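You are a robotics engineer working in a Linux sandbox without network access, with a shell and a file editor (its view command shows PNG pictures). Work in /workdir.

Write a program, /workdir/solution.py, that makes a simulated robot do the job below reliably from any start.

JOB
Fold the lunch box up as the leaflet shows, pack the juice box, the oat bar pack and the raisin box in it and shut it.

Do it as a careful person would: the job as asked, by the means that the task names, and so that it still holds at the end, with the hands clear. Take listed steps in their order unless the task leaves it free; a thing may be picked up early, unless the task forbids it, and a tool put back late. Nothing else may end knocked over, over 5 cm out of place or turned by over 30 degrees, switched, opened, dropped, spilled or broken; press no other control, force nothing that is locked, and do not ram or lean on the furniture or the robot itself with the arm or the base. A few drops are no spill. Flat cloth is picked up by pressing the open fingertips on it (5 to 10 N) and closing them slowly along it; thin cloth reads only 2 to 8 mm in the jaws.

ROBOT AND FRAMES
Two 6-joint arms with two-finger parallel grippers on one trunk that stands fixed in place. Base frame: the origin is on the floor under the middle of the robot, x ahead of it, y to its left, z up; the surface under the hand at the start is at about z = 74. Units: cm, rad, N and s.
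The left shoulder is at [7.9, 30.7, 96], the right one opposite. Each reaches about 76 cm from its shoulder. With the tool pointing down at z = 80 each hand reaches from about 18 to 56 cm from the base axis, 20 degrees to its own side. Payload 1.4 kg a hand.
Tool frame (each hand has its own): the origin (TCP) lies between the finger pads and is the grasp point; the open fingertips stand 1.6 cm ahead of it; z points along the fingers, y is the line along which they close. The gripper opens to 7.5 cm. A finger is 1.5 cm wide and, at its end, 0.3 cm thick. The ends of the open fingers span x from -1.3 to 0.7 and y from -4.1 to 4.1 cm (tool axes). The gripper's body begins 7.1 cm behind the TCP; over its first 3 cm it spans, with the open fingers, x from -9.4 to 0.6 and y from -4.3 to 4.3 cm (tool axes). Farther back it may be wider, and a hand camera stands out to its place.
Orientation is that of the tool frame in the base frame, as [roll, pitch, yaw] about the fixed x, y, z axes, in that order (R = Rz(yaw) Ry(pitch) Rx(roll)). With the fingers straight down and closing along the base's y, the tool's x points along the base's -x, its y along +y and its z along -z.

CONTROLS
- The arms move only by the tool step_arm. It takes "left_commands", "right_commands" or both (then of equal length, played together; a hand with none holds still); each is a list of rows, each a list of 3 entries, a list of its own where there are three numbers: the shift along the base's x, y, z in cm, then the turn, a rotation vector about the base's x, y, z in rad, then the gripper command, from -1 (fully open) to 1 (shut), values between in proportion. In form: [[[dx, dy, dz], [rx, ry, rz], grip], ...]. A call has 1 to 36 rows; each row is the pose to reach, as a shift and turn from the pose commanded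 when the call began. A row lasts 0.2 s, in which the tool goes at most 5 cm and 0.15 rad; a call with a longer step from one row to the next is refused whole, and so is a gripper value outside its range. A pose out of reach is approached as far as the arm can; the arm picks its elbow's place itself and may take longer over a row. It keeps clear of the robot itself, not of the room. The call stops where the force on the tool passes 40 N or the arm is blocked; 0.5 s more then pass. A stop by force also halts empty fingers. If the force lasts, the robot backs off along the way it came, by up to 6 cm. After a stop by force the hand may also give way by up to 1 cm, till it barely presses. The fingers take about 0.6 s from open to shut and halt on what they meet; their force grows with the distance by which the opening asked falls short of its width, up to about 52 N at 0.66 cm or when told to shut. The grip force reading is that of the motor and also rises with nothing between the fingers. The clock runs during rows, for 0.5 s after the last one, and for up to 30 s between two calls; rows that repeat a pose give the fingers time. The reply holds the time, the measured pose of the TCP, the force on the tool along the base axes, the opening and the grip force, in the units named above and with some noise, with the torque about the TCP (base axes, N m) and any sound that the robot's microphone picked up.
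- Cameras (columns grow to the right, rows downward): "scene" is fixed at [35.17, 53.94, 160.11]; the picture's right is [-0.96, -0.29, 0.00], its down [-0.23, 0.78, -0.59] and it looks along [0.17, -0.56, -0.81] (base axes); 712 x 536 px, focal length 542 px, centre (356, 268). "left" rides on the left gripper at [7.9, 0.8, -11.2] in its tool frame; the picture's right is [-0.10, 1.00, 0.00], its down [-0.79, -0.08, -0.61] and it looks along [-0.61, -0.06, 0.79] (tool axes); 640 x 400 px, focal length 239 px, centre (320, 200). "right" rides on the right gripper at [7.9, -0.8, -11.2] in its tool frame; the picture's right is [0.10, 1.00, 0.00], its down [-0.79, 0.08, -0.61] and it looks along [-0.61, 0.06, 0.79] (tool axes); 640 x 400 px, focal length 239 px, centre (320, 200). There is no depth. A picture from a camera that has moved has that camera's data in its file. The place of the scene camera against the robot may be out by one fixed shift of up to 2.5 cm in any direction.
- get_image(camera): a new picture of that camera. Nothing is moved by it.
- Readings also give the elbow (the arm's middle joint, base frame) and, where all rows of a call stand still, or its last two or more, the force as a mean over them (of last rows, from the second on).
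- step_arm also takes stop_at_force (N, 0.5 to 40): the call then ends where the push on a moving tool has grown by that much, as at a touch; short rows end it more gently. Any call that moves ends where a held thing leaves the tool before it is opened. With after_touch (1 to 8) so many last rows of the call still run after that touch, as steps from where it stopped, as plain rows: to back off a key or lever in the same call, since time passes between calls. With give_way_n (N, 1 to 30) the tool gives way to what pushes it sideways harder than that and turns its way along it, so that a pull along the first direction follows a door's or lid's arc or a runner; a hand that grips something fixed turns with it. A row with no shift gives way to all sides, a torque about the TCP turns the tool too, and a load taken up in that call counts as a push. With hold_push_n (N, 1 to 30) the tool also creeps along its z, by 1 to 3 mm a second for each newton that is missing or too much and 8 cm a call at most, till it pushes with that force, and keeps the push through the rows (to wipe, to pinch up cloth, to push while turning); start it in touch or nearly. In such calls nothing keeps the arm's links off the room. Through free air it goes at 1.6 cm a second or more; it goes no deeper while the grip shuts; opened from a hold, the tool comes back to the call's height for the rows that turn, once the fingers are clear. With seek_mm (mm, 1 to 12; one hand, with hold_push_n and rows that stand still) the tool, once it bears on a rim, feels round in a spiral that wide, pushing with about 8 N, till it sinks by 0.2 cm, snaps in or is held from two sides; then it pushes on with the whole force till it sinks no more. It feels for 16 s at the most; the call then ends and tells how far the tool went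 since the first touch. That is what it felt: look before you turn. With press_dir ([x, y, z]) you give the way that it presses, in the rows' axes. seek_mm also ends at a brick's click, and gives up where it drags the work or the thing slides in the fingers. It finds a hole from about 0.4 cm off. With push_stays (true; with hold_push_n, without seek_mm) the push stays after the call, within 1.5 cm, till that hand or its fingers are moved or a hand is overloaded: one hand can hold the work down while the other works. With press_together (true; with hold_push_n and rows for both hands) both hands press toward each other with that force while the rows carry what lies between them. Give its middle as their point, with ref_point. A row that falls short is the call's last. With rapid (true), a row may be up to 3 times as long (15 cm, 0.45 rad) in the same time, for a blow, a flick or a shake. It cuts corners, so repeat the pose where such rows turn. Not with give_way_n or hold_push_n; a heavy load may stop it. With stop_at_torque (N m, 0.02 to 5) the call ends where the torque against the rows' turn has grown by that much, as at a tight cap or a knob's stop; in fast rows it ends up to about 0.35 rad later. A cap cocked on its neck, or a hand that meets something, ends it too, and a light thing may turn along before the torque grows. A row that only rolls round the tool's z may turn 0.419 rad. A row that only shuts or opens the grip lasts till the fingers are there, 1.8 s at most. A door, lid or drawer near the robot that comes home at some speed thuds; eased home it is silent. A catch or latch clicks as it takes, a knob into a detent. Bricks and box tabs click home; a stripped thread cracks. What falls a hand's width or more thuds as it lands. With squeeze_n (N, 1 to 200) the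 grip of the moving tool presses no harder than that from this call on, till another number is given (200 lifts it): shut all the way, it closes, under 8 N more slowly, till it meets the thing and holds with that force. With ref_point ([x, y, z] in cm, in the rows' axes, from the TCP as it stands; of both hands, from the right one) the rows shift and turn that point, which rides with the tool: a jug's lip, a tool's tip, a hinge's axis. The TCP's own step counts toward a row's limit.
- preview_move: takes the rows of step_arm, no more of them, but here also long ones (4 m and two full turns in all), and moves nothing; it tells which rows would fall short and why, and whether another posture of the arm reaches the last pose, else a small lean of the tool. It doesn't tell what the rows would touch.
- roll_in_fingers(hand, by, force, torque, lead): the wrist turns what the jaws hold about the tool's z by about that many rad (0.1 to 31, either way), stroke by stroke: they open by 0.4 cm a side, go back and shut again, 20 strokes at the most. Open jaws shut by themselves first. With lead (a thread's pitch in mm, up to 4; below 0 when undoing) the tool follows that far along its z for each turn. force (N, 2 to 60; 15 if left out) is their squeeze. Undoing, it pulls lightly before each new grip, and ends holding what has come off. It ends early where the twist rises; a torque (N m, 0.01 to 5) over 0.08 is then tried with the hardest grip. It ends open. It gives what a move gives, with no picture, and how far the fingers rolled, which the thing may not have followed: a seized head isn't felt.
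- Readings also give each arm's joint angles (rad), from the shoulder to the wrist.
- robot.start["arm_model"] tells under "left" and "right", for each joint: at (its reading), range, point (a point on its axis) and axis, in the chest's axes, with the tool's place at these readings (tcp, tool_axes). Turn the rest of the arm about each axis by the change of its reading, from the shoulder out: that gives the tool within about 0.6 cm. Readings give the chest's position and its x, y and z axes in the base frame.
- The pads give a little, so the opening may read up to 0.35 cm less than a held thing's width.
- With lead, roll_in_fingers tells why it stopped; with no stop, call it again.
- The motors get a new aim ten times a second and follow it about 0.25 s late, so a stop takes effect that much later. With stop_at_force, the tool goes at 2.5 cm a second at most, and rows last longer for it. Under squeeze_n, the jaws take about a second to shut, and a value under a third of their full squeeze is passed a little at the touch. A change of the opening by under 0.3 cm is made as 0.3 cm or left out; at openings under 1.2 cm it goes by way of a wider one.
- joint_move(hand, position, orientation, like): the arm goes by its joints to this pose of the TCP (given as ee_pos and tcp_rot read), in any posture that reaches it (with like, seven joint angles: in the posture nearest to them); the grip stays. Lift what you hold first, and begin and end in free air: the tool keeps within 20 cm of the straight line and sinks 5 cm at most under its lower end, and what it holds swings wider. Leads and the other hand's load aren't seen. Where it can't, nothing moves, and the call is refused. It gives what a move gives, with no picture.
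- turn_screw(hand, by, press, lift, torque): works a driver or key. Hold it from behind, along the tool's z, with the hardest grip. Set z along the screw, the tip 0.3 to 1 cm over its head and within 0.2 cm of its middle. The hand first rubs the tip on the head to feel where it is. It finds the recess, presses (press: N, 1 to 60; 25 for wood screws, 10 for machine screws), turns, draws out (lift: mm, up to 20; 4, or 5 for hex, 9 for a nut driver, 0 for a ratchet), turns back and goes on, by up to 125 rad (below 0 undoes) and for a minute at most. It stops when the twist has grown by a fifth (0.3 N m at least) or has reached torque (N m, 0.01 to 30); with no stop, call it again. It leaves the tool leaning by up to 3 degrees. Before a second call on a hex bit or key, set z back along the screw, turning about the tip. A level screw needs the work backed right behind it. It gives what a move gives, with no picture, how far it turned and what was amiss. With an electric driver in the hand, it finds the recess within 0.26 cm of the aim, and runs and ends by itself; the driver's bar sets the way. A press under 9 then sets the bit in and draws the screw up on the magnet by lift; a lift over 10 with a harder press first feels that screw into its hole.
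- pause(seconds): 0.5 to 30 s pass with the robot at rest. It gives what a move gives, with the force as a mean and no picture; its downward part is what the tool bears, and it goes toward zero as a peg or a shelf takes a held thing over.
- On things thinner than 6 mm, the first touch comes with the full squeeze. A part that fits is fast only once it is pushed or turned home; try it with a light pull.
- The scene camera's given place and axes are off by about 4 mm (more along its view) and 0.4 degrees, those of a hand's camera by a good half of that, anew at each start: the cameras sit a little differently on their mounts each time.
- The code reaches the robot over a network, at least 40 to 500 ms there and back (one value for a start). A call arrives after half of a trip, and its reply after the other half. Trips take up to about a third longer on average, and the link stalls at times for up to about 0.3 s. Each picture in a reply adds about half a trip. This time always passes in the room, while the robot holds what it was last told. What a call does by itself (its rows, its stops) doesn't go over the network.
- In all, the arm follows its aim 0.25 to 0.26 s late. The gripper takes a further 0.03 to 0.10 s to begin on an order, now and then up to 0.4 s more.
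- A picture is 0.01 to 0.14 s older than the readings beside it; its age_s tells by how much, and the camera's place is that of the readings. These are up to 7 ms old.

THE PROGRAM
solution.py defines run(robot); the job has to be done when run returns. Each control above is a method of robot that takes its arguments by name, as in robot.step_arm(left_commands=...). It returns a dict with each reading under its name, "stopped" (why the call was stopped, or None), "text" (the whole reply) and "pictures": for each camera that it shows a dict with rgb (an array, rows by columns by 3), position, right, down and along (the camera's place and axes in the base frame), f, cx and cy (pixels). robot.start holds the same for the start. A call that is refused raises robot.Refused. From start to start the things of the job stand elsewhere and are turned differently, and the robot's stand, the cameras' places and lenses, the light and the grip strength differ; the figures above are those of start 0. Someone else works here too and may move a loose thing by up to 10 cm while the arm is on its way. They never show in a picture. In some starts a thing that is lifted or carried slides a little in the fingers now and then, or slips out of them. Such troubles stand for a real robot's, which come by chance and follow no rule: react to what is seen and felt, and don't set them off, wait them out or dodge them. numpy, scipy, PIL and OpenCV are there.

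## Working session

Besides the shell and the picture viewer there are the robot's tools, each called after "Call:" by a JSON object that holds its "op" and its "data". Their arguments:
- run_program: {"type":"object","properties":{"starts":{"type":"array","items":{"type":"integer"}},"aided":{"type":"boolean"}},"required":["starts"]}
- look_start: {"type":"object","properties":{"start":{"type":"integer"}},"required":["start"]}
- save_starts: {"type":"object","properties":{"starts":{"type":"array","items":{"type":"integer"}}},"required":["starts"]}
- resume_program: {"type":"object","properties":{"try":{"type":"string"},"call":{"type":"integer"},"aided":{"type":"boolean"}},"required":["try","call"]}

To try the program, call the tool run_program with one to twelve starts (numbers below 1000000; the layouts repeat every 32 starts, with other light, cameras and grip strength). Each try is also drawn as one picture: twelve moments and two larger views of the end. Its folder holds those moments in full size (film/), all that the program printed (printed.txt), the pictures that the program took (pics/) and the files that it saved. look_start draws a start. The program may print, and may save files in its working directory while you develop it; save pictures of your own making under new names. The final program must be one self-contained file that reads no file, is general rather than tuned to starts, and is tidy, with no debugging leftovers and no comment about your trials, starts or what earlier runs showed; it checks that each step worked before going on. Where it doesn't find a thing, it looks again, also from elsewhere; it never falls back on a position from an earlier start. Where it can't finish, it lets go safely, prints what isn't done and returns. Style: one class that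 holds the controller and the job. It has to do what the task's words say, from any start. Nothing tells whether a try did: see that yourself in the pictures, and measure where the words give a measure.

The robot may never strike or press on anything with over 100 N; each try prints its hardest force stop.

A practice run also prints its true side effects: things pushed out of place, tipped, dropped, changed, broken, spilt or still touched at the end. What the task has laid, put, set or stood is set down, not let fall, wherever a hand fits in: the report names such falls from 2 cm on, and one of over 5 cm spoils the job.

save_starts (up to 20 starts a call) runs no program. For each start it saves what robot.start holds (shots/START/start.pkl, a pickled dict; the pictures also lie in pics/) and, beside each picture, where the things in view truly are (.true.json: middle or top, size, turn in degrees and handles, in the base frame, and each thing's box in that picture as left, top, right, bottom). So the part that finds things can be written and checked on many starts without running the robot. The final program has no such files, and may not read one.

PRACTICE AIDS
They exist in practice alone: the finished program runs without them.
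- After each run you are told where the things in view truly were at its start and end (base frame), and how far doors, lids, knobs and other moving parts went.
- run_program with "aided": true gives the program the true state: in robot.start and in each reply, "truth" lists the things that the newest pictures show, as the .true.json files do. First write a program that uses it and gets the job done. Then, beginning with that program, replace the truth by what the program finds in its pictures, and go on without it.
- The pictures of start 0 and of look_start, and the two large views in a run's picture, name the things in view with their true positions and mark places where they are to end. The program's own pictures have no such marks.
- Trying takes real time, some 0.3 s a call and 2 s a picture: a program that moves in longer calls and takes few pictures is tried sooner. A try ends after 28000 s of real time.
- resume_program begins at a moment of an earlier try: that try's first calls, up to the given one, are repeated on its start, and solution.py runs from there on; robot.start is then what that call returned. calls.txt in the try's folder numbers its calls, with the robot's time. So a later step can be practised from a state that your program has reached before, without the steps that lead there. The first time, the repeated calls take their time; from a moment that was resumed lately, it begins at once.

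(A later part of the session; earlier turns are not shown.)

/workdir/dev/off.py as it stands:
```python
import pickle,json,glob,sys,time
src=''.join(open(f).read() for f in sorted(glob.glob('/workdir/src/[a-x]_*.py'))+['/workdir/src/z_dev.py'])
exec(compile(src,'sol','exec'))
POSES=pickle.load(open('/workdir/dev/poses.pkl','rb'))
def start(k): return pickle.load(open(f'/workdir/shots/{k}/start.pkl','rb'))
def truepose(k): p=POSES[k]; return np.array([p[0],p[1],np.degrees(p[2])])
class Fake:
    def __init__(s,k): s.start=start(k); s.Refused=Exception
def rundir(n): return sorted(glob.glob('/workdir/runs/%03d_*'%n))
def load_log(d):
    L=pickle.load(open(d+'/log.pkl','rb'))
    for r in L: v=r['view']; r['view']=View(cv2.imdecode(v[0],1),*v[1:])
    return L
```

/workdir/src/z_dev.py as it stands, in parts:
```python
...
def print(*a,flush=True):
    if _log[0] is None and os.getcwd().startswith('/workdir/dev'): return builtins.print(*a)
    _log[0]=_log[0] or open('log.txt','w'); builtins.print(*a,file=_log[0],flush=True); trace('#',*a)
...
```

```bash
cd /workdir; sed -n '14,34p;92,125p' runs/096_start177/log.txt | cut -c1-200; grep -n "raise_back\|lift_lid\|take_wall\|leave_wall\|tuck_flap\|shut_lid" runs/096_start177/trace.txt | cut -c1-150; sed -n 20,48p runs/096_start32/log.txt | cut -c1-180
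```

```text
 sight 27 o [ 53.2 -31.1 -49.8] miss 0.29 (53.0 -31.1 74.9 yaw 130.0 t0)
 sight 29 r [ 35.8 -27.7  35.7] miss 0.19 (35.8 -27.6 75.0 yaw -145.0 t0)
 sight 31 j [ 41.8 -19.    1.3] miss 0.17 (41.8 -19.0 75.5 yaw 1.0 t0)
 sight 33 j [ 41.9 -19.  181.7] miss 0.15 (41.8 -19.0 75.5 yaw 1.0 t0)
 sight 41 j [ 42.2 -35.9  89.2] miss 0.18 (42.3 -35.6 75.5 yaw 89.0 t0)
== 2 the far side call 41 t 97 real 154 cpu 17
 look 44 l 190/219 box [ 50.2   2.6 108.2] (50.1 2.6 108.0 t0) 
   ! 48 {'stopped': 'stopped in row 18 (left hand): the force on the tool passed its limit at 40 N (the readings are from after the stop);
Trouble with the far side: stopped in row 18 (left hand): the force on the tool passed its limit at 40 N (the readings are from after the stop); the commanded pose is now the measured one
 decide 58 True [45.5 10.3 74.9] (45.4 10.3 75.0) S+=-0(0.1)
 look 60 l 192/205 box [45.4 10.3 74.8] (45.4 10.3 75.0 t0) 
 look 66 l 130/139 box [40.9 15.1 19.3] (40.9 14.7 19.0 t0) 
 look 67 r 252/266 box [40.9 15.  19.4] (40.9 14.7 19.0 t0) 
 look 70 l 187/195 box [41.  14.9 19.4] (40.9 14.7 19.0 t0) 
 look 76 l 111/112 box [40.  15.1 -7.2] (40.1 15.1 -7.0 t0) 
 look 77 r 249/279 box [40.1 15.2 -7.2] (40.1 15.1 -7.0 t0) 
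 look 80 l 114/115 box [40.1 15.2 -7.2] (40.1 15.1 -7.0 t0) 
 look 86 l 109/110 box [ 39.   15.7 -12. ] (38.8 15.6 -12.0 t0) 
 look 87 r 251/277 box [ 38.9  15.8 -12. ] (38.8 15.6 -12.0 t0) 
 look 90 r 140/164 box [ 38.9  15.7 -11.9] (38.8 15.6 -12.0 t0) 
 look 95 l 119/133 box [ 38.8  15.7 -11.9] (38.8 15.6 -12.0 t0) 
 look 331 l 141/163 box [36.7  0.2 -9.3] (36.7 0.1 -10.0 t0) 
== 12 the back wall call 334 t 939 real 1632 cpu 146
 look 336 r 280/322 box [36.6  0.1 -9.4] (36.7 0.1 -10.0 t0) 
 look 340 r 291/326 box [38.7 -0.1 -0.1] (38.8 0.1 0.0 t0) 
 look 342 r 281/319 box [38.7 -0.1 -0.1] (38.8 0.1 0.0 t0) 
 look 346 l 216/239 box [38.8 -0.1 -0.1] (38.8 -0.1 0.0 t0) 
 look 350 l 173/225 box [38.8 -0.1 -0.1] (39.0 -0.1 0.0 t0) B=8(20)
 look 356 r 213/278 box [38.8 -0.1 -0.1] (39.0 -0.2 0.0 t0) B=31 Fl=67(39)
== 13 packing the juice box call 357 t 1027 real 1803 cpu 153
 sight 359 j [ 42.2 -35.9  89.2] miss 0.16 (42.3 -35.6 75.5 yaw 89.0 t0)
 sight 361 j [ 42.  -36.1  90.1] miss 0.16 (42.3 -35.6 75.5 yaw 89.0 t0)
 look 365 r 149/200 box [38.9 -0.2 -0.1] (39.0 -0.2 0.0 t0) B=31(25) L=3(-37)
 sight 369 j [43.1  0.4 89.7] miss 0.34 (43.1 -0.6 75.7 yaw 90.0 t0)
== 14 packing the oat bar pack call 369 t 1059 real 1850 cpu 156
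 sight 371 o [ 53.1 -31.5 129.9] miss 0.30 (53.0 -31.1 74.9 yaw 130.0 t0)
 sight 373 o [ 53.1 -31.4 130.6] miss 0.20 (53.0 -31.1 74.9 yaw 130.0 t0)
 look 377 r 131/183 box [38.9 -0.2 -0.1] (39.1 -0.1 0.0 t0) B=30(25) L=4(-36)
 sight 381 o [38.4 -2.6  1.1] miss 3.78 (39.4 -0.2 75.1 yaw -90.0 t0)
== 15 packing the raisin box call 381 t 1092 real 1897 cpu 159
 sight 383 r [ 35.8 -27.9  35.6] miss 0.18 (35.8 -27.6 75.0 yaw -145.0 t0)
 sight 385 r [ 35.6 -27.9  35.6] miss 0.15 (35.8 -27.6 75.0 yaw -145.0 t0)
 look 389 r 114/157 box [40.1 -0.4  1.1] (40.2 -0.2 1.0 t0) B=30(24)
 sight 393 r [35.5 -0.5 90.1] miss 0.39 (35.3 -1.2 75.2 yaw -89.0 t0)
== 16 shutting the lid call 393 t 1123 real 1939 cpu 162
 look 395 r 217/280 box [40.3 -0.4  1.2] (40.5 -0.2 1.0 t0) B=30(24) L=4(-36)
 look 399 r 225/293 box [38.6 -0.3  0.1] (38.8 -0.2 0.0 t0) R=90(87) B=30(24) L=4(-36)
 look 401 r 212/335 box [38.6 -0.4 -0.1] (38.8 -0.2 0.0 t0) R=90(87) B=30(24) Fl=67(39)
 decide 418 True [38.9 -0.4  0.1] (38.8 -0.2 0.0) B=92(24.0) L=87(-35.5) Fl=67(39.4)
The lunch box is folded, packed and shut.
340:251 712 take_wall r 9 aim [-2.  -6.5  9.4] push [0. 0. 0.] err [ 0.   0.  -0.1] F [2.5, 1.0, 0.8] w 4.05
342:253 718 take_wall r 12 aim [-2.  -6.5  3.4] push [0. 0. 0.] err [-0.  -0.1 -0.3] F [-0.1, 0.4, -0.4] w 0.61
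344:255 724 leave_wall r 9 aim [-2.  -6.5 10.4] push [0. 0. 0.] err [ 0.1 -0.2 -0.1] F [0.0, 0.0, 0.3] w 3.01
428:335 944 take_wall r 16 aim [-2.  -6.5  9.4] push [0. 0. 0.] err [ 0.   0.1 -0. ] F [-0.8, -0.4, -0.1] w 4.0
430:337 950 take_wall r 12 aim [-2.  -6.5  3.4] push [0. 0. 0.] err [-0.2 -0.  -0.2] F [0.9, 0.2, 0.0] w 0.61
432:339 954 leave_wall r 9 aim [-2.  -6.5 10.4] push [0. 0. 0.] err [ 0.1 -0.1 -0.1] F [-0.5, 0.7, -0.9] w 3.01
434:341 958 take_wall r 6 aim [-2.  -6.5  9.4] push [0. 0. 0.] err [0.1 0.  0.1] F [-0.1, -0.7, 0.6] w 4.01
436:343 964 take_wall r 12 aim [-2.  -6.5  3.4] push [0. 0. 0.] err [-0.1 -0.1 -0.2] F [0.4, 0.0, 0.3] w 0.61
437:344 964 raise_back r 1 aim [-2.  -6.5  3.4] push [-0. -0. -4.] err [-0.1 -0.1 -0.3] F [0.9, -0.3, 3.6] w 0.61
438:345 969 lift_lid l 19 aim [-8.2 20.3  9. ] push [0. 0. 0.] err [ 0.1 -0.2  0. ] F [-0.7, 0.3, 0.0] w 3.93
440:347 975 lift_lid l 12 aim [-8.2 20.3  3. ] push [0. 0. 0.] err [-0.1  0.  -0.1] F [0.7, 0.2, -0.2] w 0.14
441:348 981 lift_lid l 23 aim [-8.2 13.2 12.1] push [0. 0. 0.] err [-0.4  1.1 -0.4] F [0.0, 2.5, -3.4] w 0.14
442:349 985 lift_lid l 16 aim [-8.2 18.7 15. ] push [0. 0. 0.] err [ 0.2 -0.   0. ] F [1.6, -0.6, -0.7] w 3.04
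444:351 993 raise_back l 30 aim [-1.  24.4  0.1] push [0. 0. 0.] err [ 0.1 -0.1  0.3] F [-2.5, 0.4, 2.4] w 0.0
445:352 1000 raise_back l 31 aim [-1.   5.7 11.2] push [-0.  -1.4 -0.4] err [ 0.  -0.6  0.3] F [2.5, 0.4, 0.4] w 0.0
446:354 1020 raise_back l 23 aim [-1.  24.7 19.1] push [0. 0. 0.] err [ 0.1 -0.   0. ] F [0.7, 0.3, -1.0] w 0.0
447:355 1023 leave_wall r 9 aim [-2.  -6.5 10.4] push [0. 0. 0.] err [ 0.2 -0.1 -0. ] F [-0.1, 0.3, -0.8] w 3.01
490:394 1128 take_wall r 19 aim [-2.  -6.5  9.4] push [0. 0. 0.] err [-0.1 -0.1 -0.1] F [0.6, 1.1, 0.8] w 3.93
492:396 1134 take_wall r 12 aim [-2.  -6.5  3.4] push [0. 0. 0.] err [-0.  -0.2 -0.2] F [0.3, 0.3, 0.7] w 0.59
494:398 1138 leave_wall r 9 aim [-2.  -6.5 10.4] push [0. 0. 0.] err [-0.  -0.1 -0.1] F [0.2, -0.1, -0.3] w 2.99
496:400 1142 shut_lid r 12 aim [ -2. -10.  12.] push [0. 0. 0.] err [ 0.1 -0.1  0. ] F [1.0, -0.1, 0.3] w 0.0
498:402 1147 shut_lid r 8 aim [-2.  -7.1  4.5] push [0. 0. 0.] err [-0.1 -0.1 -0.1] F [-0.9, -0.3, 0.0] w 0.0
499:403 1151 tuck_flap l 16 aim [-1.  20.9  5.5] push [0. 0. 0.] err [ 0.1 -0.   0. ] F [2.6, 0.7, -1.2] w 0.0
500:404 1156 tuck_flap l 25 aim [-1.   2.4 10.5] push [-0.  -1.  -1.1] err [-0.  -0.3 -0.1] F [-4.0, 2.4, -0.6] w 0.0
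501:405 1159 tuck_flap r 11 aim [-1.  -6.1 15. ] push [0. 0. 0.] err [-0.1 -0.1  0. ] F [-3.5, -0.5, 1.0] w 0.0
502:406 1164 tuck_flap l 23 aim [-1.   1.   8.1] push [-0.  -0.4 -1.4] err [ 0.1 -0.  -0.1] F [1.0, -0.3, 0.2] w 0.0
503:406 1164 tuck_flap r 23 aim [-1.  -5.7  6.8] push [0.  2.  0.1] err [0.1 0.5 0.4] F [-0.1, -0.2, 0.6] w 0.0
504:407 1166 tuck_flap r 7 aim [-2.  -7.2  4.5] push [0. 0. 0.] err [-0.2 -0.   0. ] F [-0.6, 0.0, 0.3] w 0.0
505:408 1169 shut_lid l 10 aim [-1.  -3.3  6.6] push [-0. -0. -7.] err [-0.3  1.5 -2.2] F [2.5, -3.2, 0.1] w 0.0
506:410 1187 shut_lid r 7 aim [ -2. -11.  14.] push [0. 0. 0.] err [ 0.  -0.1 -0.1] F [-2.0, 0.2, -1.2] w 0.0
 sight 51 r [ 53.5 -20.2 -33.6] miss 0.15 (53.2 -20.9 75.0 yaw 147.0 t0)
 sight 59 r [ 46.4 -42.1  90.9] miss 0.19 (46.2 -42.2 75.0 yaw -89.0 t0)
== 2 the far side call 59 t 155 real 224 cpu 18
 look 62 l 126/140 box [37.6 -2.1 15.2] (37.7 -2.7 16.0 t0) 
Trouble with the far side: the box is not where it was
 decide 72 True [37.8 -2.1 15.2] (37.7 -2.7 16.0) S+=-0(0.0)
 look 74 l 188/208 box [37.7 -2.2 15.5] (37.7 -2.7 16.0 t0) 
 look 80 l 102/104 box [ 37.1  14.6 -11. ] (37.2 13.6 -11.0 t0) 
 look 81 r 228/262 box [ 37.1  14.4 -11. ] (37.2 13.6 -11.0 t0) 
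 look 84 r 154/173 box [ 37.1  14.5 -11.1] (37.2 13.6 -11.0 t0) 
 look 89 l 110/135 box [ 37.3  14.4 -11. ] (37.2 13.6 -11.0 t0) 
  slip 7.5 60
 decide 99 True [ 37.3  14.1 -10.9] (37.2 13.6 -11.0) S+=33(31.4)
 look 105 l 109/144 box [ 37.4  14.2 -11.2] (37.2 13.6 -11.0 t0) S+=85(88)
== 3 the near side call 108 t 325 real 512 cpu 49
   pin room 3.0
 look 110 r 164/210 box [ 37.4  14.4 -11. ] (37.2 13.6 -11.0 t0) 
 look 115 l 126/151 box [ 37.4  14.4 -10.9] (37.2 13.6 -11.0 t0) 
  slip 7.5 60
 decide 125 True [ 37.6  14.4 -10.9] (37.3 13.7 -11.0) S-=33(35.7)
 look 131 l 126/152 box [ 37.6  14.3 -11.2] (37.3 13.7 -11.0 t0) S-=92(90) Ef-=-13 Eb-=-10(-14)
== 4 an ear call 134 t 418 real 723 cpu 60
   pin room 2.6
 look 136 r 166/186 box [ 37.6  14.4 -11.2] (37.3 13.7 -11.0 t0) Eb-=-10(-14)
 look 141 l 177/223 box [ 37.5  14.3 -11.2] (37.3 13.7 -11.0 t0) Eb-=-13
Trouble with an ear: the left hand cannot reach [44.8  1.8 78.1]
 decide 151 True [ 37.5  14.3 -11. ] (37.3 13.7 -11.0) Ef+=-10(-10.4)
   pin room 2.8
 look 153 r 134/172 box [ 37.5  14.3 -11.1] (37.3 13.7 -11.0 t0) 
```

View /workdir/runs/096_start177/film.png

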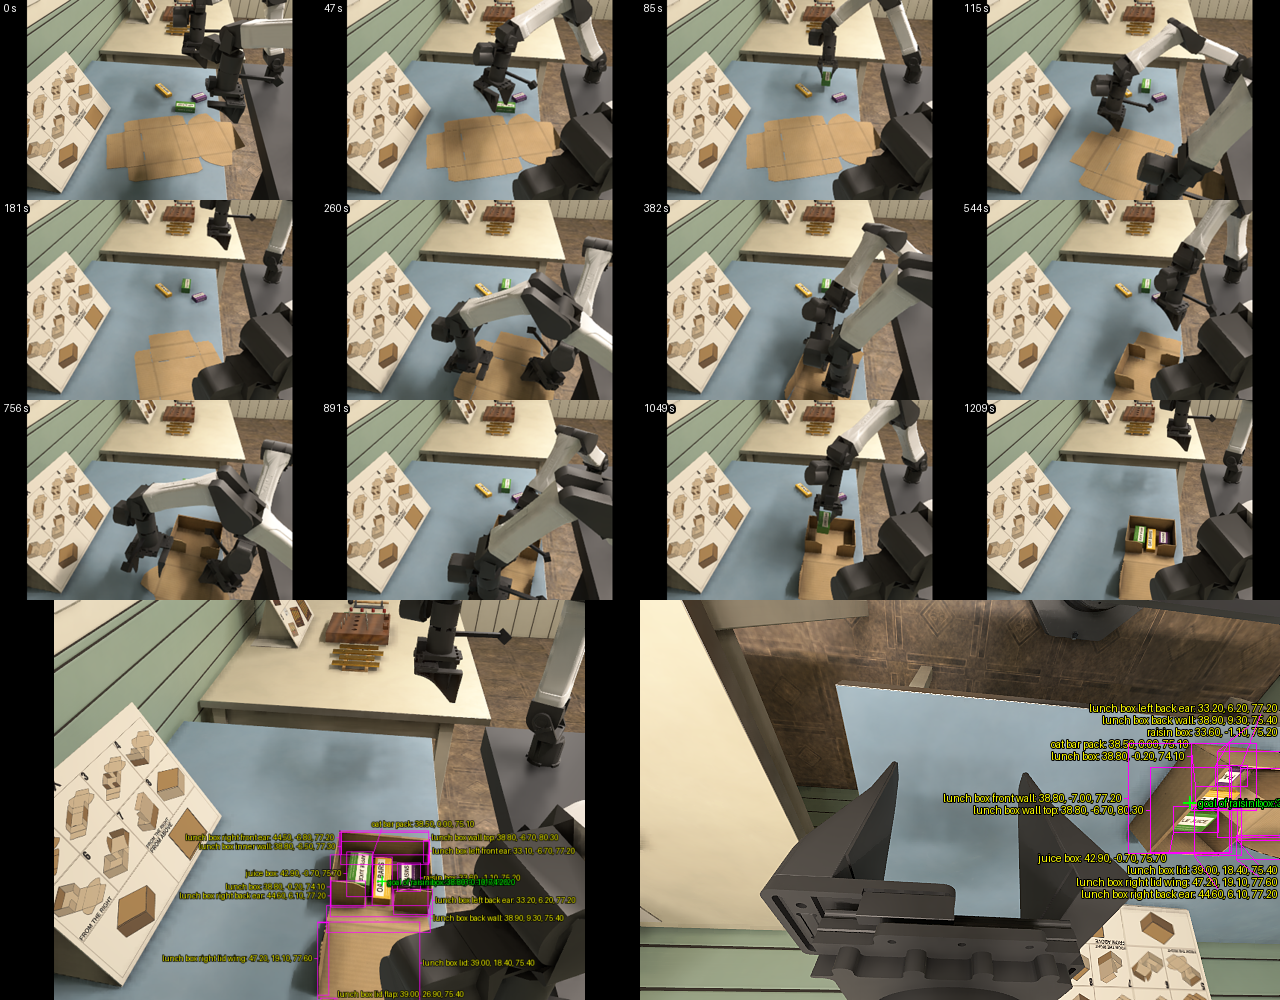

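```bash
cd /workdir; sed -n '70,92p' runs/096_start177/log.txt | cut -c1-200; ls runs/096_start177/pics | tail -32 | tr '\n' ' '; ls runs/096_start177/film; sed -n '344,356p' runs/096_start177/calls.txt | cut -c1-200; for s in 67 106 142 211 247 281 318 351 357 396; do grep -h "lift_lid l 2[0-9]" runs/096_start$s/trace.txt | tail -1| cut -c1-150;  sed -n '/== 12/,/== 13/p' runs/096_start$s/log.txt | grep -o "B=.*" | tr '\n' '|'; echo; done
```

```text
   ! 247 {'heard': 'click, click'}
 look 250 r 202/240 box [39.   6.5 -1.2] (39.2 6.6 -2.0 t0) 
== 9 the far wing call 250 t 709 real 1211 cpu 115
 look 252 r 248/277 box [39.   6.5 -1.4] (39.2 6.6 -2.0 t0) 
 look 256 r 256/285 box [36.5 -0.3 -8.9] (36.6 -0.1 -9.0 t0) 
 look 258 r 84/97 box [36.5 -0.2 -8.9] (36.6 -0.1 -9.0 t0) 
 look 263 l 88/115 box [36.5 -0.2 -8.9] (36.6 -0.1 -9.0 t0) 
  slip 7.5 60
 decide 273 True [36.7 -0.1 -8.5] (36.7 0.0 -9.0) W+=31(30.2)
 look 279 l 207/246 box [36.7 -0.1 -8.7] (36.7 0.0 -9.0 t0) W+=89
== 10 the near wing call 282 t 798 real 1368 cpu 126
 look 284 r 103/107 box [36.7  0.  -8.6] (36.7 0.0 -9.0 t0) 
 look 289 l 75/79 box [36.6 -0.1 -8.5] (36.7 0.0 -9.0 t0) 
  slip 7.5 36
  slip 7.5 60
 decide 299 True [36.8 -0.1 -9.6] (36.7 0.0 -10.0) W-=35(36.1)
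 look 305 l 100/110 box [36.6 -0.1 -9.6] (36.6 0.0 -10.0 t0) W-=91
== 11 the flap call 308 t 870 real 1503 cpu 135
 look 310 r 161/178 box [36.6  0.1 -9.8] (36.6 0.0 -10.0 t0) 
 look 315 l 130/140 box [36.6  0.1 -9.7] (36.7 0.1 -10.0 t0) 
  slip 7.5 60
 decide 325 True [36.7  0.1 -9.6] (36.7 0.1 -10.0) Fl=33(31.3)
 look 331 l 141/163 box [36.7  0.2 -9.3] (36.7 0.1 -10.0 t0) 
410_right.json 410_right.png 415_right.json 415_right.png 419_right.json 419_right.png 421_right.json 421_right.png 423_right.json 423_right.png 427_right.json 427_right.png 431_right.json 431_right.png 433_right.json 433_right.png 435_right.json 435_right.png 440_right.json 440_right.png 444_right.json 444_right.png 446_right.json 446_right.png 450_right.json 450_right.png 452_right.json 452_right.png 466_left.json 466_left.png 469_right.json 469_right.png 00_0s.png
01_47s.png
02_85s.png
03_115s.png
04_181s.png
05_260s.png
06_382s.png
07_544s.png
08_756s.png
09_891s.png
10_1049s.png
11_1209s.png
344 964.5 s step_arm
345 969.1 s step_arm
346 969.2 s get_image
347 975.4 s step_arm
348 980.6 s step_arm
349 984.9 s step_arm
350 984.9 s get_image
351 992.6 s step_arm
352 999.5 s step_arm
353 1015.0 s pause
354 1020.3 s step_arm
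355 1022.7 s step_arm
356 1022.7 s get_image
421 1208 lift_lid l 23 aim [-8.3 13.2 12.1] push [0. 0. 0.] err [-0.2  0.4 -0.4] F [-0.2, 1.7, -2.4] w 0.16

367 1042 lift_lid l 23 aim [-8.2 13.2 12.1] push [0. 0. 0.] err [-0.2  0.4 -0.3] F [-0.5, 1.0, -2.1] w 0.18
B=12|B=38 L=2(0)|
342 944 lift_lid l 23 aim [-8.3 13.2 12.1] push [0. 0. 0.] err [-0.2  0.7 -0.4] F [-0.3, 2.3, -2.5] w 0.16
B=40|
399 1248 lift_lid l 23 aim [-8.1 13.3 12.1] push [0. 0. 0.] err [-0.4  0.7 -0.3] F [-1.1, 1.2, -1.8] w 0.17

392 1208 lift_lid l 23 aim [-8.1 13.3 12.1] push [0. 0. 0.] err [-0.3  0.6 -0.5] F [-0.9, 2.0, -1.9] w 0.17

355 1140 lift_lid l 23 aim [-8.2 13.3 12.1] push [0. 0. 0.] err [-0.   0.5 -0.3] F [-0.8, 1.7, -2.3] w 0.18

350 1052 lift_lid l 23 aim [-8.1 13.3 12.1] push [0. 0. 0.] err [-0.5  1.1 -0.1] F [-0.1, 1.5, -2.6] w 0.18
B=39 W-=93(90)|
332 1062 lift_lid l 23 aim [-8.3 13.2 12.1] push [0. 0. 0.] err [ 0.1  0.6 -0.4] F [-0.6, 2.2, -2.3] w 0.19
B=12|B=38 L=3(0)|
366 998 lift_lid l 23 aim [-8.1 13.3 12.1] push [0. 0. 0.] err [-0.3  0.8 -0.3] F [-0.1, 2.0, -1.7] w 0.16
B=12 W-=93(90)|B=38 W-=93(90)|
395 1074 lift_lid l 23 aim [-8.1 13.3 12.1] push [0. 0. 0.] err [-0.2  0.8 -0.3] F [-0.6, 1.4, -1.8] w 0.17
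```

```bash
cd /workdir; cat dev/showfit.py | head -30; cd dev; python3 showfit.py 096_start177 346 350 356 418; grep -c . ../runs/096_start177/calls.txt; python3 - <<'E'
import pickle
L=pickle.load(open('/workdir/runs/096_start177/log.pkl','rb'))
for r in L:
    if r['n'] in (331,342,346,350,356,365): print(r['n'],{k:(v.get('now'),v['centre']) for k,v in r['truth'].items() if k in('back wall','lid','lid flap','left lid wing','right lid wing')}, r['truth'].get('lunch box',{}).get('tilt'))
E
```

```text
from off import *
# showfit run n... : draws the logged fits
d=rundir(int(sys.argv[1]))[int(os.environ.get('K',0))] if sys.argv[1].isdigit() else '/workdir/runs/'+sys.argv[1]
L=[r for r in load_log(d) if str(r['n']) in sys.argv[2:]]
ims=[]
for r in L:
    im=r['view'].rgb[...,::-1].copy()
    if r['dbg']:
        for p,m,e in zip(*r['dbg']): cv2.circle(im,(int(p[0]*4),int(p[1]*4)),5,(0,255,0) if m else (0,0,255) if e else (255,255,0),-1,cv2.LINE_AA,2)
    cv2.putText(im,'%d %s'%(r['n'],r['camera']),(4,16),0,.55,(0,255,255),1,cv2.LINE_AA)
    ims.append(cv2.resize(im,(640,400)))
if len(ims)>1 and len(ims)%2: ims.append(ims[0]*0)
cv2.imwrite('v.png',np.vstack([np.hstack(ims[i:i+2]) for i in range(0,len(ims),2)]))
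418
331 {'back wall': (-0.1, [38.4, 9.7, 74.1]), 'lid': (0.1, [40.0, 19.1, 74.1]), 'right lid wing': (89.3, [48.3, 18.0, 76.4]), 'lid flap': (66.7, [41.3, 26.3, 76.6]), 'left lid wing': (90.6, [32.0, 20.8, 76.4])} 0
342 {'back wall': (-0.1, [38.9, 9.9, 74.1]), 'lid flap': (66.5, [39.0, 26.8, 76.6])} 0
346 {'left lid wing': (90.6, [30.7, 19.6, 76.4]), 'lid flap': (66.5, [38.9, 26.6, 76.6]), 'lid': (-0.0, [38.9, 19.2, 74.1])} 0
350 {'left lid wing': (89.8, [30.8, 19.5, 77.7]), 'back wall': (20.0, [39.0, 9.6, 75.2])} 0
356 {'lid flap': (39.2, [39.2, 27.0, 75.3]), 'left lid wing': (89.8, [30.9, 19.3, 77.6])} 0
365 {'back wall': (24.8, [39.0, 9.4, 75.4]), 'lid': (-36.6, [39.1, 18.4, 75.4])} 0
```

View /workdir/dev/v.png

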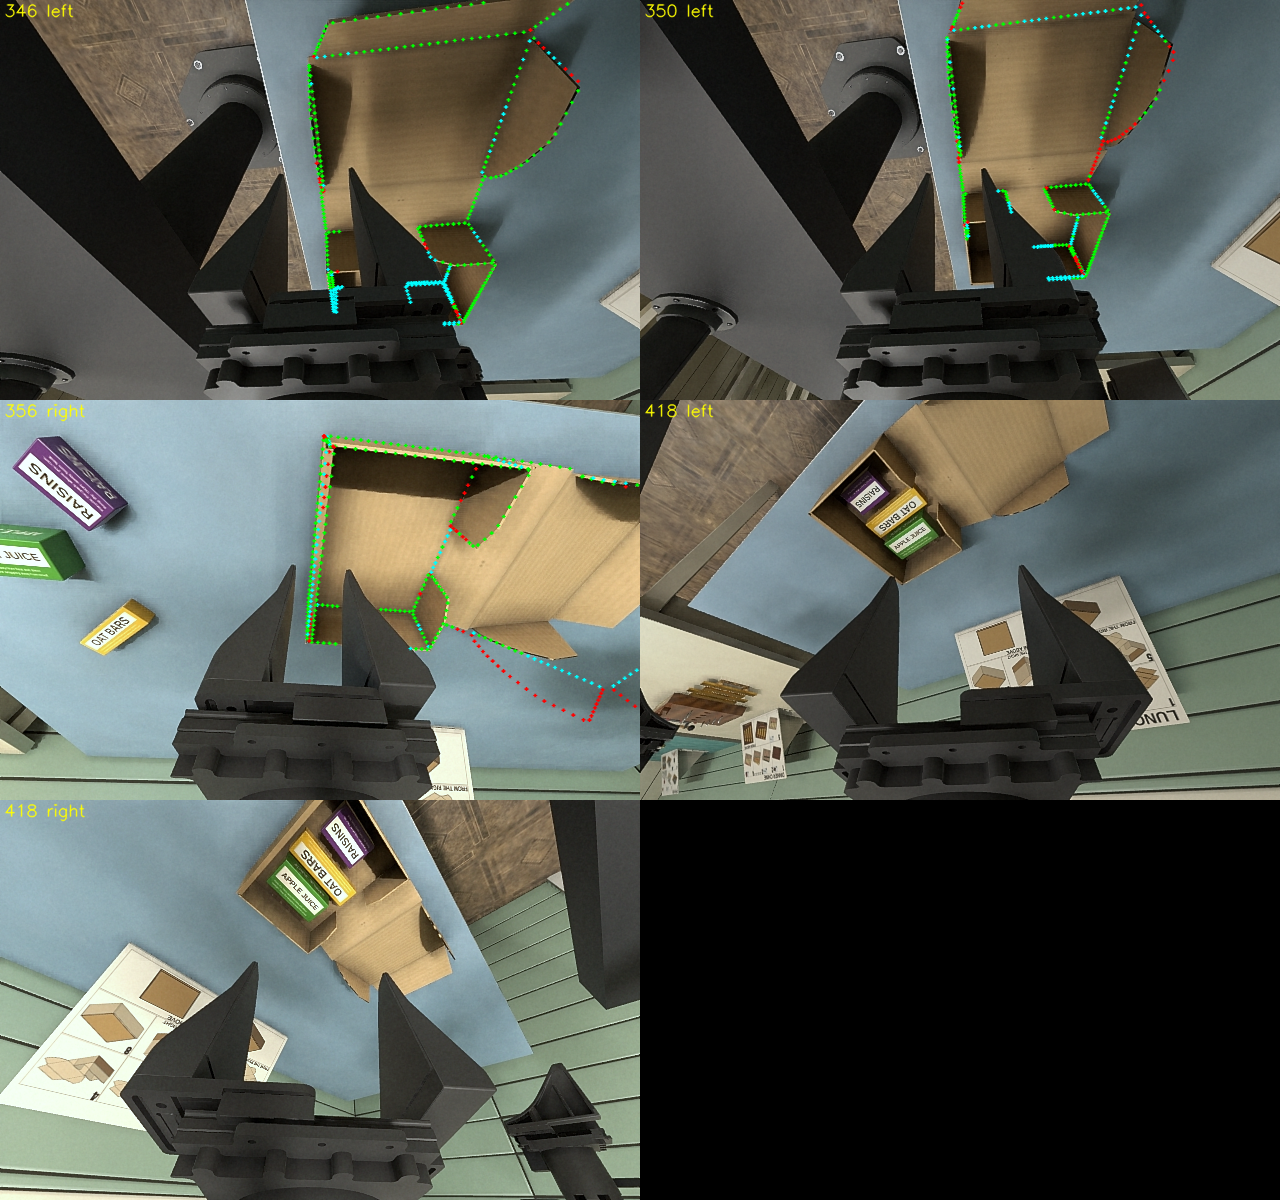

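```bash
cd /workdir; grep -n -B8 -A32 "passed its limit" runs/096_start177/trace.txt | cut -c1-220 | grep -v "joint\|chest\|torque" | head -48; sed -n '46,49p' runs/096_start177/calls.txt | cut -c1-200
```

```text
69-right_grasp_force: 43.7
71-right_elbow: [28.11, -17.69, 108.29]
76-stops so far: 1, the hardest at 40 N
77:stopped in row 18 (left hand): the force on the tool passed its limit at 40 N (the readings are from after the stop); the commanded pose is now the measured one
78:#    ! 48 {'stopped': 'stopped in row 18 (left hand): the force on the tool passed its limit at 40 N (the readings are from after the stop);
79-48 115 drag l 26 aim [29.8  8.4  0. ] push [0. 0. 0.] err [0. 0. 0.] F [0.6, -0.4, 0.1] w 0.0
80-48 115 drag r 26 aim [-5.4  0.   0.9] push [0. 0. 0.] err [0. 0. 0.] F [-4.1, -2.1, 0.6] w 0.0
81:# Trouble with the far side: stopped in row 18 (left hand): the force on the tool passed its limit at 40 N (the readings are from after the stop); the commanded pose is now the measured one
82-49 117 retreat l 9 aim [29.8  8.4 12. ] push [0. 0. 0.] err [-0.2  0.2 -0.1] F [-0.7, -1.2, -2.5] w 0.0
83-50 120 park l 10 aim [45.  10.7 20. ] push [0. 0. 0.] err [-0.1  0.4 -0. ] F [0.4, -0.2, 0.3] w 7.46
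84-51 122 retreat r 9 aim [-5.4  0.  12. ] push [0. 0. 0.] err [-0.5 -0.3 -0.9] F [-6.2, -3.6, -0.9] w 0.0
85-52 126 park r 19 aim [-34.8  36.9  20. ] push [0. 0. 0.] err [-0.6 -0.1 -0.8] F [-1.0, 0.7, 0.0] w 7.5
86-53 130 inspect l 16 aim [14.5  0.5 20. ] push [0. 0. 0.] err [-0.1  0.1  0.1] F [0.6, 0.3, 0.9] w 7.46
87-55 134 park l 15 aim [45.  10.7 20. ] push [0. 0. 0.] err [-0.   0.4 -0.1] F [1.0, 0.1, 0.4] w 7.46
88-56 139 inspect r 20 aim [ 0.3  4.7 20. ] push [0. 0. 0.] err [-0.1  0.  -0. ] F [-2.0, -2.4, -0.2] w 7.5
89-58 143 park r 19 aim [-34.8  36.9  20. ] push [0. 0. 0.] err [-0.  -0.3 -0.1] F [0.9, 1.5, -0.4] w 7.5
90-#  decide 58 True [45.5 10.3 74.9] (45.4 10.3 75.0) S+=-0(0.1)
91-59 161 approach l 19 aim [11.  18.2  7.2] push [0. 0. 0.] err [-0.1  0.2 -0.2] F [-0.2, -0.4, 0.0] w 0.0
92-59 161 approach r 19 aim [-12.1  -9.6   7.2] push [0. 0. 0.] err [-0.2 -0.1 -0.4] F [0.9, 0.3, -0.2] w 0.0
93-#  look 60 l 192/205 box [45.4 10.3 74.8] (45.4 10.3 75.0 t0) 
94-61 163 press l 3 aim [11.  18.1  1.7] push [0. 0. 0.] err [-0.1  0.1 -0.1] F [-0.6, 0.5, 0.8] w 0.0
95-61 163 press r 3 aim [-12.1  -9.7   1.7] push [0. 0. 0.] err [-0.1 -0.   0.1] F [1.0, 0.1, 1.3] w 0.0
96-62 165 press l 6 aim [11.  18.1  0.2] push [0. 0. 0.] err [-0.1  0.1  0. ] F [-0.9, -0.2, 4.0] w 0.0
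97-62 165 press r 6 aim [-12.1  -9.7   0.2] push [0. 0. 0.] err [-0.  -0.   0.1] F [0.5, 0.1, 0.5] w 0.0
98-63 166 press l 1 aim [11.  18.1  0.2] push [-0. -0. -5.] err [-0.2  0.1  0. ] F [1.2, 0.1, 7.9] w 0.0
99-63 166 press r 1 aim [-12.1  -9.7   0.2] push [-0. -0. -5.] err [-0.2 -0.1 -0.3] F [0.0, -0.8, 3.1] w 0.0
100-64 171 drag l 25 aim [25.5  5.5  0.2] push [ 2.2  0.4 -5. ] err [0.  0.2 0. ] F [-2.7, -1.2, 4.4] w 0.0
101-64 171 drag r 25 aim [-10.1  11.6   0.2] push [-1.7  1.5 -5. ] err [-0.5 -0.  -0.1] F [1.8, 0.6, 3.1] w 0.0
102-65 174 let_go l 9 aim [11.  18.2 12. ] push [0. 0. 0.] err [-0.1  0.2 -0.2] F [-0.5, -0.3, -1.1] w 0.0
103-65 174 let_go r 9 aim [-11.9  -9.7  12. ] push [0. 0. 0.] err [-0.1 -0.1 -0.1] F [0.1, -0.2, -0.7] w 0.0
104-#  look 66 l 130/139 box [40.9 15.1 19.3] (40.9 14.7 19.0 t0) 
105-#  look 67 r 252/266 box [40.9 15.  19.4] (40.9 14.7 19.0 t0) 
106-68 181 park l 19 aim [-5.1 30.5 20. ] push [0. 0. 0.] err [ 0.   0.3 -0. ] F [0.9, 0.5, -0.2] w 7.5
107-68 181 park r 19 aim [-33.  -48.8  20. ] push [0. 0. 0.] err [ 0.1 -0.2 -0. ] F [-0.1, 1.1, -1.1] w 7.5
108-69 186 approach l 19 aim [-0.  28.4  7.2] push [0. 0. 0.] err [-0.2  0.2 -0.1] F [0.0, 0.3, 0.0] w 0.0
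109-69 186 approach r 19 aim [  0.  -16.5   7.2] push [0. 0. 0.] err [ 0.  -0.1  0.1] F [1.1, -0.1, 0.5] w 0.0
110-#  look 70 l 187/195 box [41.  14.9 19.4] (40.9 14.7 19.0 t0) 
111-71 188 press l 3 aim [-0.  28.5  1.7] push [0. 0. 0.] err [-0.1  0.2 -0.1] F [1.3, 1.5, 0.5] w 0.0
112-71 188 press r 3 aim [ -0.  -16.4   1.7] push [0. 0. 0.] err [ 0.  -0.1  0. ] F [0.0, 0.3, 1.2] w 0.0
113-72 190 press l 6 aim [-0.  28.5  0.2] push [0. 0. 0.] err [-0.1  0.2  0.1] F [-0.1, 0.8, 3.4] w 0.0
46 109.6 s step_arm
47 110.4 s step_arm
48 114.6 s step_arm
49 117.0 s step_arm
```

```bash
cd /workdir; for s in 142 318 351; do grep -B4 -A9 "Trouble with packing" runs/096_start$s/log.txt | cut -c1-130 | grep -v "^   !"; echo; done; cat dev/off.py
```

```text
== 15 packing the raisin box call 375 t 1048 real 1910 cpu 133
 sight 377 r [ 37.8 -36.1  89.7] miss 0.18 (38.2 -35.5 75.0 yaw 90.0 t0)
 sight 379 r [ 37.5 -36.   90.1] miss 0.17 (38.2 -35.5 75.0 yaw 90.0 t0)
Trouble with packing the raisin box: stopped in row 6 (right hand): the held thing left the tool; the commanded pose is now the me
 decide 393 True [40.1 -0.1  0.8] (40.4 0.2 1.0) 
 sight 395 r [ 38.  -36.1  86.4] miss 0.19 (38.2 -35.7 75.0 yaw 85.0 t0)
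 sight 397 r [ 37.9 -36.3  85.5] miss 0.18 (38.2 -35.7 75.0 yaw 85.0 t0)
 sight 399 r [ 37.5 -36.3  85.4] miss 0.16 (38.2 -35.7 75.0 yaw 85.0 t0)
 look 403 r 148/183 box [40.  -0.1  0.8] (40.4 0.2 1.0 t0) 
 sight 407 r [35.5  0.  89.1] miss 0.30 (35.7 -0.5 75.2 yaw 90.0 t0)
== 16 shutting the lid call 407 t 1132 real 2015 cpu 139
 look 409 r 221/268 box [40.1 -0.1  0.7] (40.6 0.3 1.0 t0) 
 look 413 r 238/276 box [38.7 -0.1 -0.1] (39.3 0.1 0.0 t0) 

== 14 packing the oat bar pack call 371 t 1132 real 2027 cpu 137
 sight 373 o [ 38.1 -29.9  90. ] miss 0.29 (38.5 -29.0 74.9 yaw -90.0 t0)
 sight 375 o [ 38.  -30.1  90.5] miss 0.25 (38.5 -29.0 74.9 yaw -90.0 t0)
Trouble with packing the oat bar pack: stopped in row 13 (right hand): the held thing left the tool; the commanded pose is now the
 decide 389 True [39.9  0.2 -0.9] (40.0 0.9 -1.0) 
 sight 391 o [ 37.7 -18.2  86.6] miss 0.51 (38.3 -17.2 74.9 yaw -94.0 t0)
 sight 393 o [ 37.9 -18.   90.1] miss 0.53 (38.3 -17.2 74.9 yaw -94.0 t0)
 sight 395 o [ 38.  -18.1  86.9] miss 0.25 (38.3 -17.2 74.9 yaw -94.0 t0)
 look 399 r 127/178 box [39.9  0.2 -0.8] (40.0 0.9 -1.0 t0) 
 sight 403 o [ 41.3  -0.7 -15.5] miss 2.28 (40.3 1.2 75.1 yaw -93.0 t0)
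== 15 packing the raisin box call 403 t 1226 real 2145 cpu 145
 sight 405 r [ 30.2 -29.8  89.7] miss 0.19 (30.5 -28.9 75.0 yaw 89.0 t0)
 sight 407 r [ 30.  -30.   89.6] miss 0.19 (30.5 -28.9 75.0 yaw 89.0 t0)

== 13 packing the juice box call 341 t 1112 real 1974 cpu 134
 sight 343 j [ 51.7 -30.2  89.9] miss 0.15 (51.6 -29.5 75.5 yaw -90.0 t0)
 sight 345 j [ 51.5 -30.2  90.4] miss 0.16 (51.6 -29.5 75.5 yaw -90.0 t0)
Trouble with packing the juice box: stopped in row 6 (right hand): the held thing left the tool; the commanded pose is now the mea
 decide 359 True [38.8  0.2  0.2] (38.7 0.8 0.0) Ef+=94(89.6)
 sight 361 j [ 50.8 -30.2  91.9] miss 0.17 (50.8 -29.7 75.5 yaw -88.0 t0)
 sight 363 j [ 50.6 -30.4  92.1] miss 0.14 (50.8 -29.7 75.5 yaw -88.0 t0)
 look 367 r 164/212 box [38.8  0.2  0.2] (38.7 0.8 0.0 t0) Ef+=94(90)
 sight 371 j [42.8  1.  90.5] miss 0.33 (42.7 0.5 75.7 yaw -89.0 t0)
== 14 packing the oat bar pack call 371 t 1202 real 2080 cpu 139
 sight 373 o [ 36.1 -30.2  89.2] miss 0.24 (36.1 -29.5 74.9 yaw 89.0 t0)
 sight 375 o [ 35.8 -30.1  89.8] miss 0.20 (36.1 -29.5 74.9 yaw 89.0 t0)
 look 379 r 158/209 box [38.8  0.2  0.2] (38.8 0.8 0.0 t0) Ef+=95(90)

import pickle,json,glob,sys,time
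src=''.join(open(f).read() for f in sorted(glob.glob('/workdir/src/[a-x]_*.py'))+['/workdir/src/z_dev.py'])
exec(compile(src,'sol','exec'))
POSES=pickle.load(open('/workdir/dev/poses.pkl','rb'))
def start(k): return pickle.load(open(f'/workdir/shots/{k}/start.pkl','rb'))
def truepose(k): p=POSES[k]; return np.array([p[0],p[1],np.degrees(p[2])])
class Fake:
    def __init__(s,k): s.start=start(k); s.Refused=Exception
def rundir(n): return sorted(glob.glob('/workdir/runs/%03d_*'%n))
def load_log(d):
    L=pickle.load(open(d+'/log.pkl','rb'))
    for r in L: v=r['view']; r['view']=View(cv2.imdecode(v[0],1),*v[1:])
    return L
```

```bash
cd /workdir; sed -n '/^def white_balance/,/^def /p;/^# -.*pack/,$p' src/b_vis.py; grep -n "^def \|^[A-Z]" src/b_vis.py; for s in 211 281 396; do grep -B2 -A3 "not in the jaws" runs/096_start$s/log.txt | cut -c1-110; done; sed -n '/^41 /,/^48 /p' runs/096_start177/trace.txt | cut -c1-150 | head -22
```

```text
def white_balance(rgb):
    """The gains that give the table, the bluest large thing in a picture, a standard colour."""
    warmth, greenness, light = tints(rgb, 3)
    lit = light > np.log(60)
    table = lit & (warmth < np.percentile(warmth[lit], 3) + 0.08)
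    warm, green = TABLE_WARMTH - np.median(warmth[table]), TABLE_GREENNESS - np.median(greenness[table])
    return np.exp([warm / 2, green, -warm / 2]).astype(np.float32)


def search_box(view, angles, xs, ys, yaws):
4:View = namedtuple("View", "rgb eye axes focal centre")
5:TABLE_WARMTH, TABLE_GREENNESS = -0.2, 0.05
8:def project(view, points):
13:def read_at(image, pixels):
18:def blur(image, sigma):
22:def grow(mask, size):
26:def tints(rgb, sigma):
32:def white_balance(rgb):
41:def search_box(view, angles, xs, ys, yaws):
56:def edge_maps(rgb):
73:Fit = namedtuple("Fit", "change information match support")
74:NO_FIT = Fit(None, None, 0.0, -np.inf)
77:def fit_box(view, angles, cov, hands):
142:def on_plane(view, pixels, height):
149:Sighting = namedtuple("Sighting", "place miss")
150:CLEAR_VIEW = 0.6
153:def fit_pack(view, pack):
177:MAP_X, MAP_Y = np.arange(5.0, 90), np.arange(-60.0, 70)
178:MAP = np.dstack([*np.meshgrid(MAP_X, MAP_Y, indexing="ij"), np.full((len(MAP_X), len(MAP_Y)), TABLE)])
181:def bare_table(view):
 sight 27 r [ 24.3 -36.3  84.1] miss 0.24 (24.5 -35.6 75.0 yaw 88.0 t0)
 sight 29 r [ 24.1 -36.3  89. ] miss 0.12 (24.5 -35.6 75.0 yaw 88.0 t0)
Trouble with putting the raisin box aside: the raisin box is not in the jaws
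 decide 40 True [ 33.6  14.2 175.6] (33.9 14.6 175.0) 
 sight 42 r [ 22.2 -41.6  79.3] miss 0.93 (21.3 -40.6 75.0 yaw 82.0 t0)
 sight 44 r [ 21.3 -41.6  70. ] miss 0.49 (21.3 -40.6 75.0 yaw 82.0 t0)
 sight 27 o [ 41.6 -22.   62.6] miss 0.35 (41.7 -21.9 74.9 yaw -118.0 t0)
 sight 29 o [ 41.5 -22.1  62.2] miss 0.30 (41.7 -21.9 74.9 yaw -118.0 t0)
Trouble with putting the oat bar pack aside: the oat bar pack is not in the jaws
 decide 40 True [38.1 30.8  4.3] (38.3 30.6 4.0) 
 sight 42 o [ 37.8 -25.4  60.1] miss 0.31 (37.8 -25.3 74.9 yaw -122.0 t0)
 sight 44 o [ 37.7 -25.6  58.9] miss 0.28 (37.8 -25.3 74.9 yaw -122.0 t0)
 sight 27 j [ 62.6 -16.4 129.7] miss 0.20 (62.2 -16.6 75.5 yaw -50.0 t0)
 sight 29 j [ 63.  -16.4 -50.4] miss 0.13 (62.2 -16.6 75.5 yaw -50.0 t0)
Trouble with putting the juice box aside: the juice box is not in the jaws
   ! 33 {'right ': "row 1 (row 1: the arm can't take that pose from this posture; short by 0.0 cm and 0.07 rad
 decide 41 True [47.7 32.3 38.7] (47.3 32.3 39.0) 
 sight 43 j [ 66.7 -14.8 -39.5] miss 0.21 (66.1 -15.0 75.5 yaw -40.0 t0)
```

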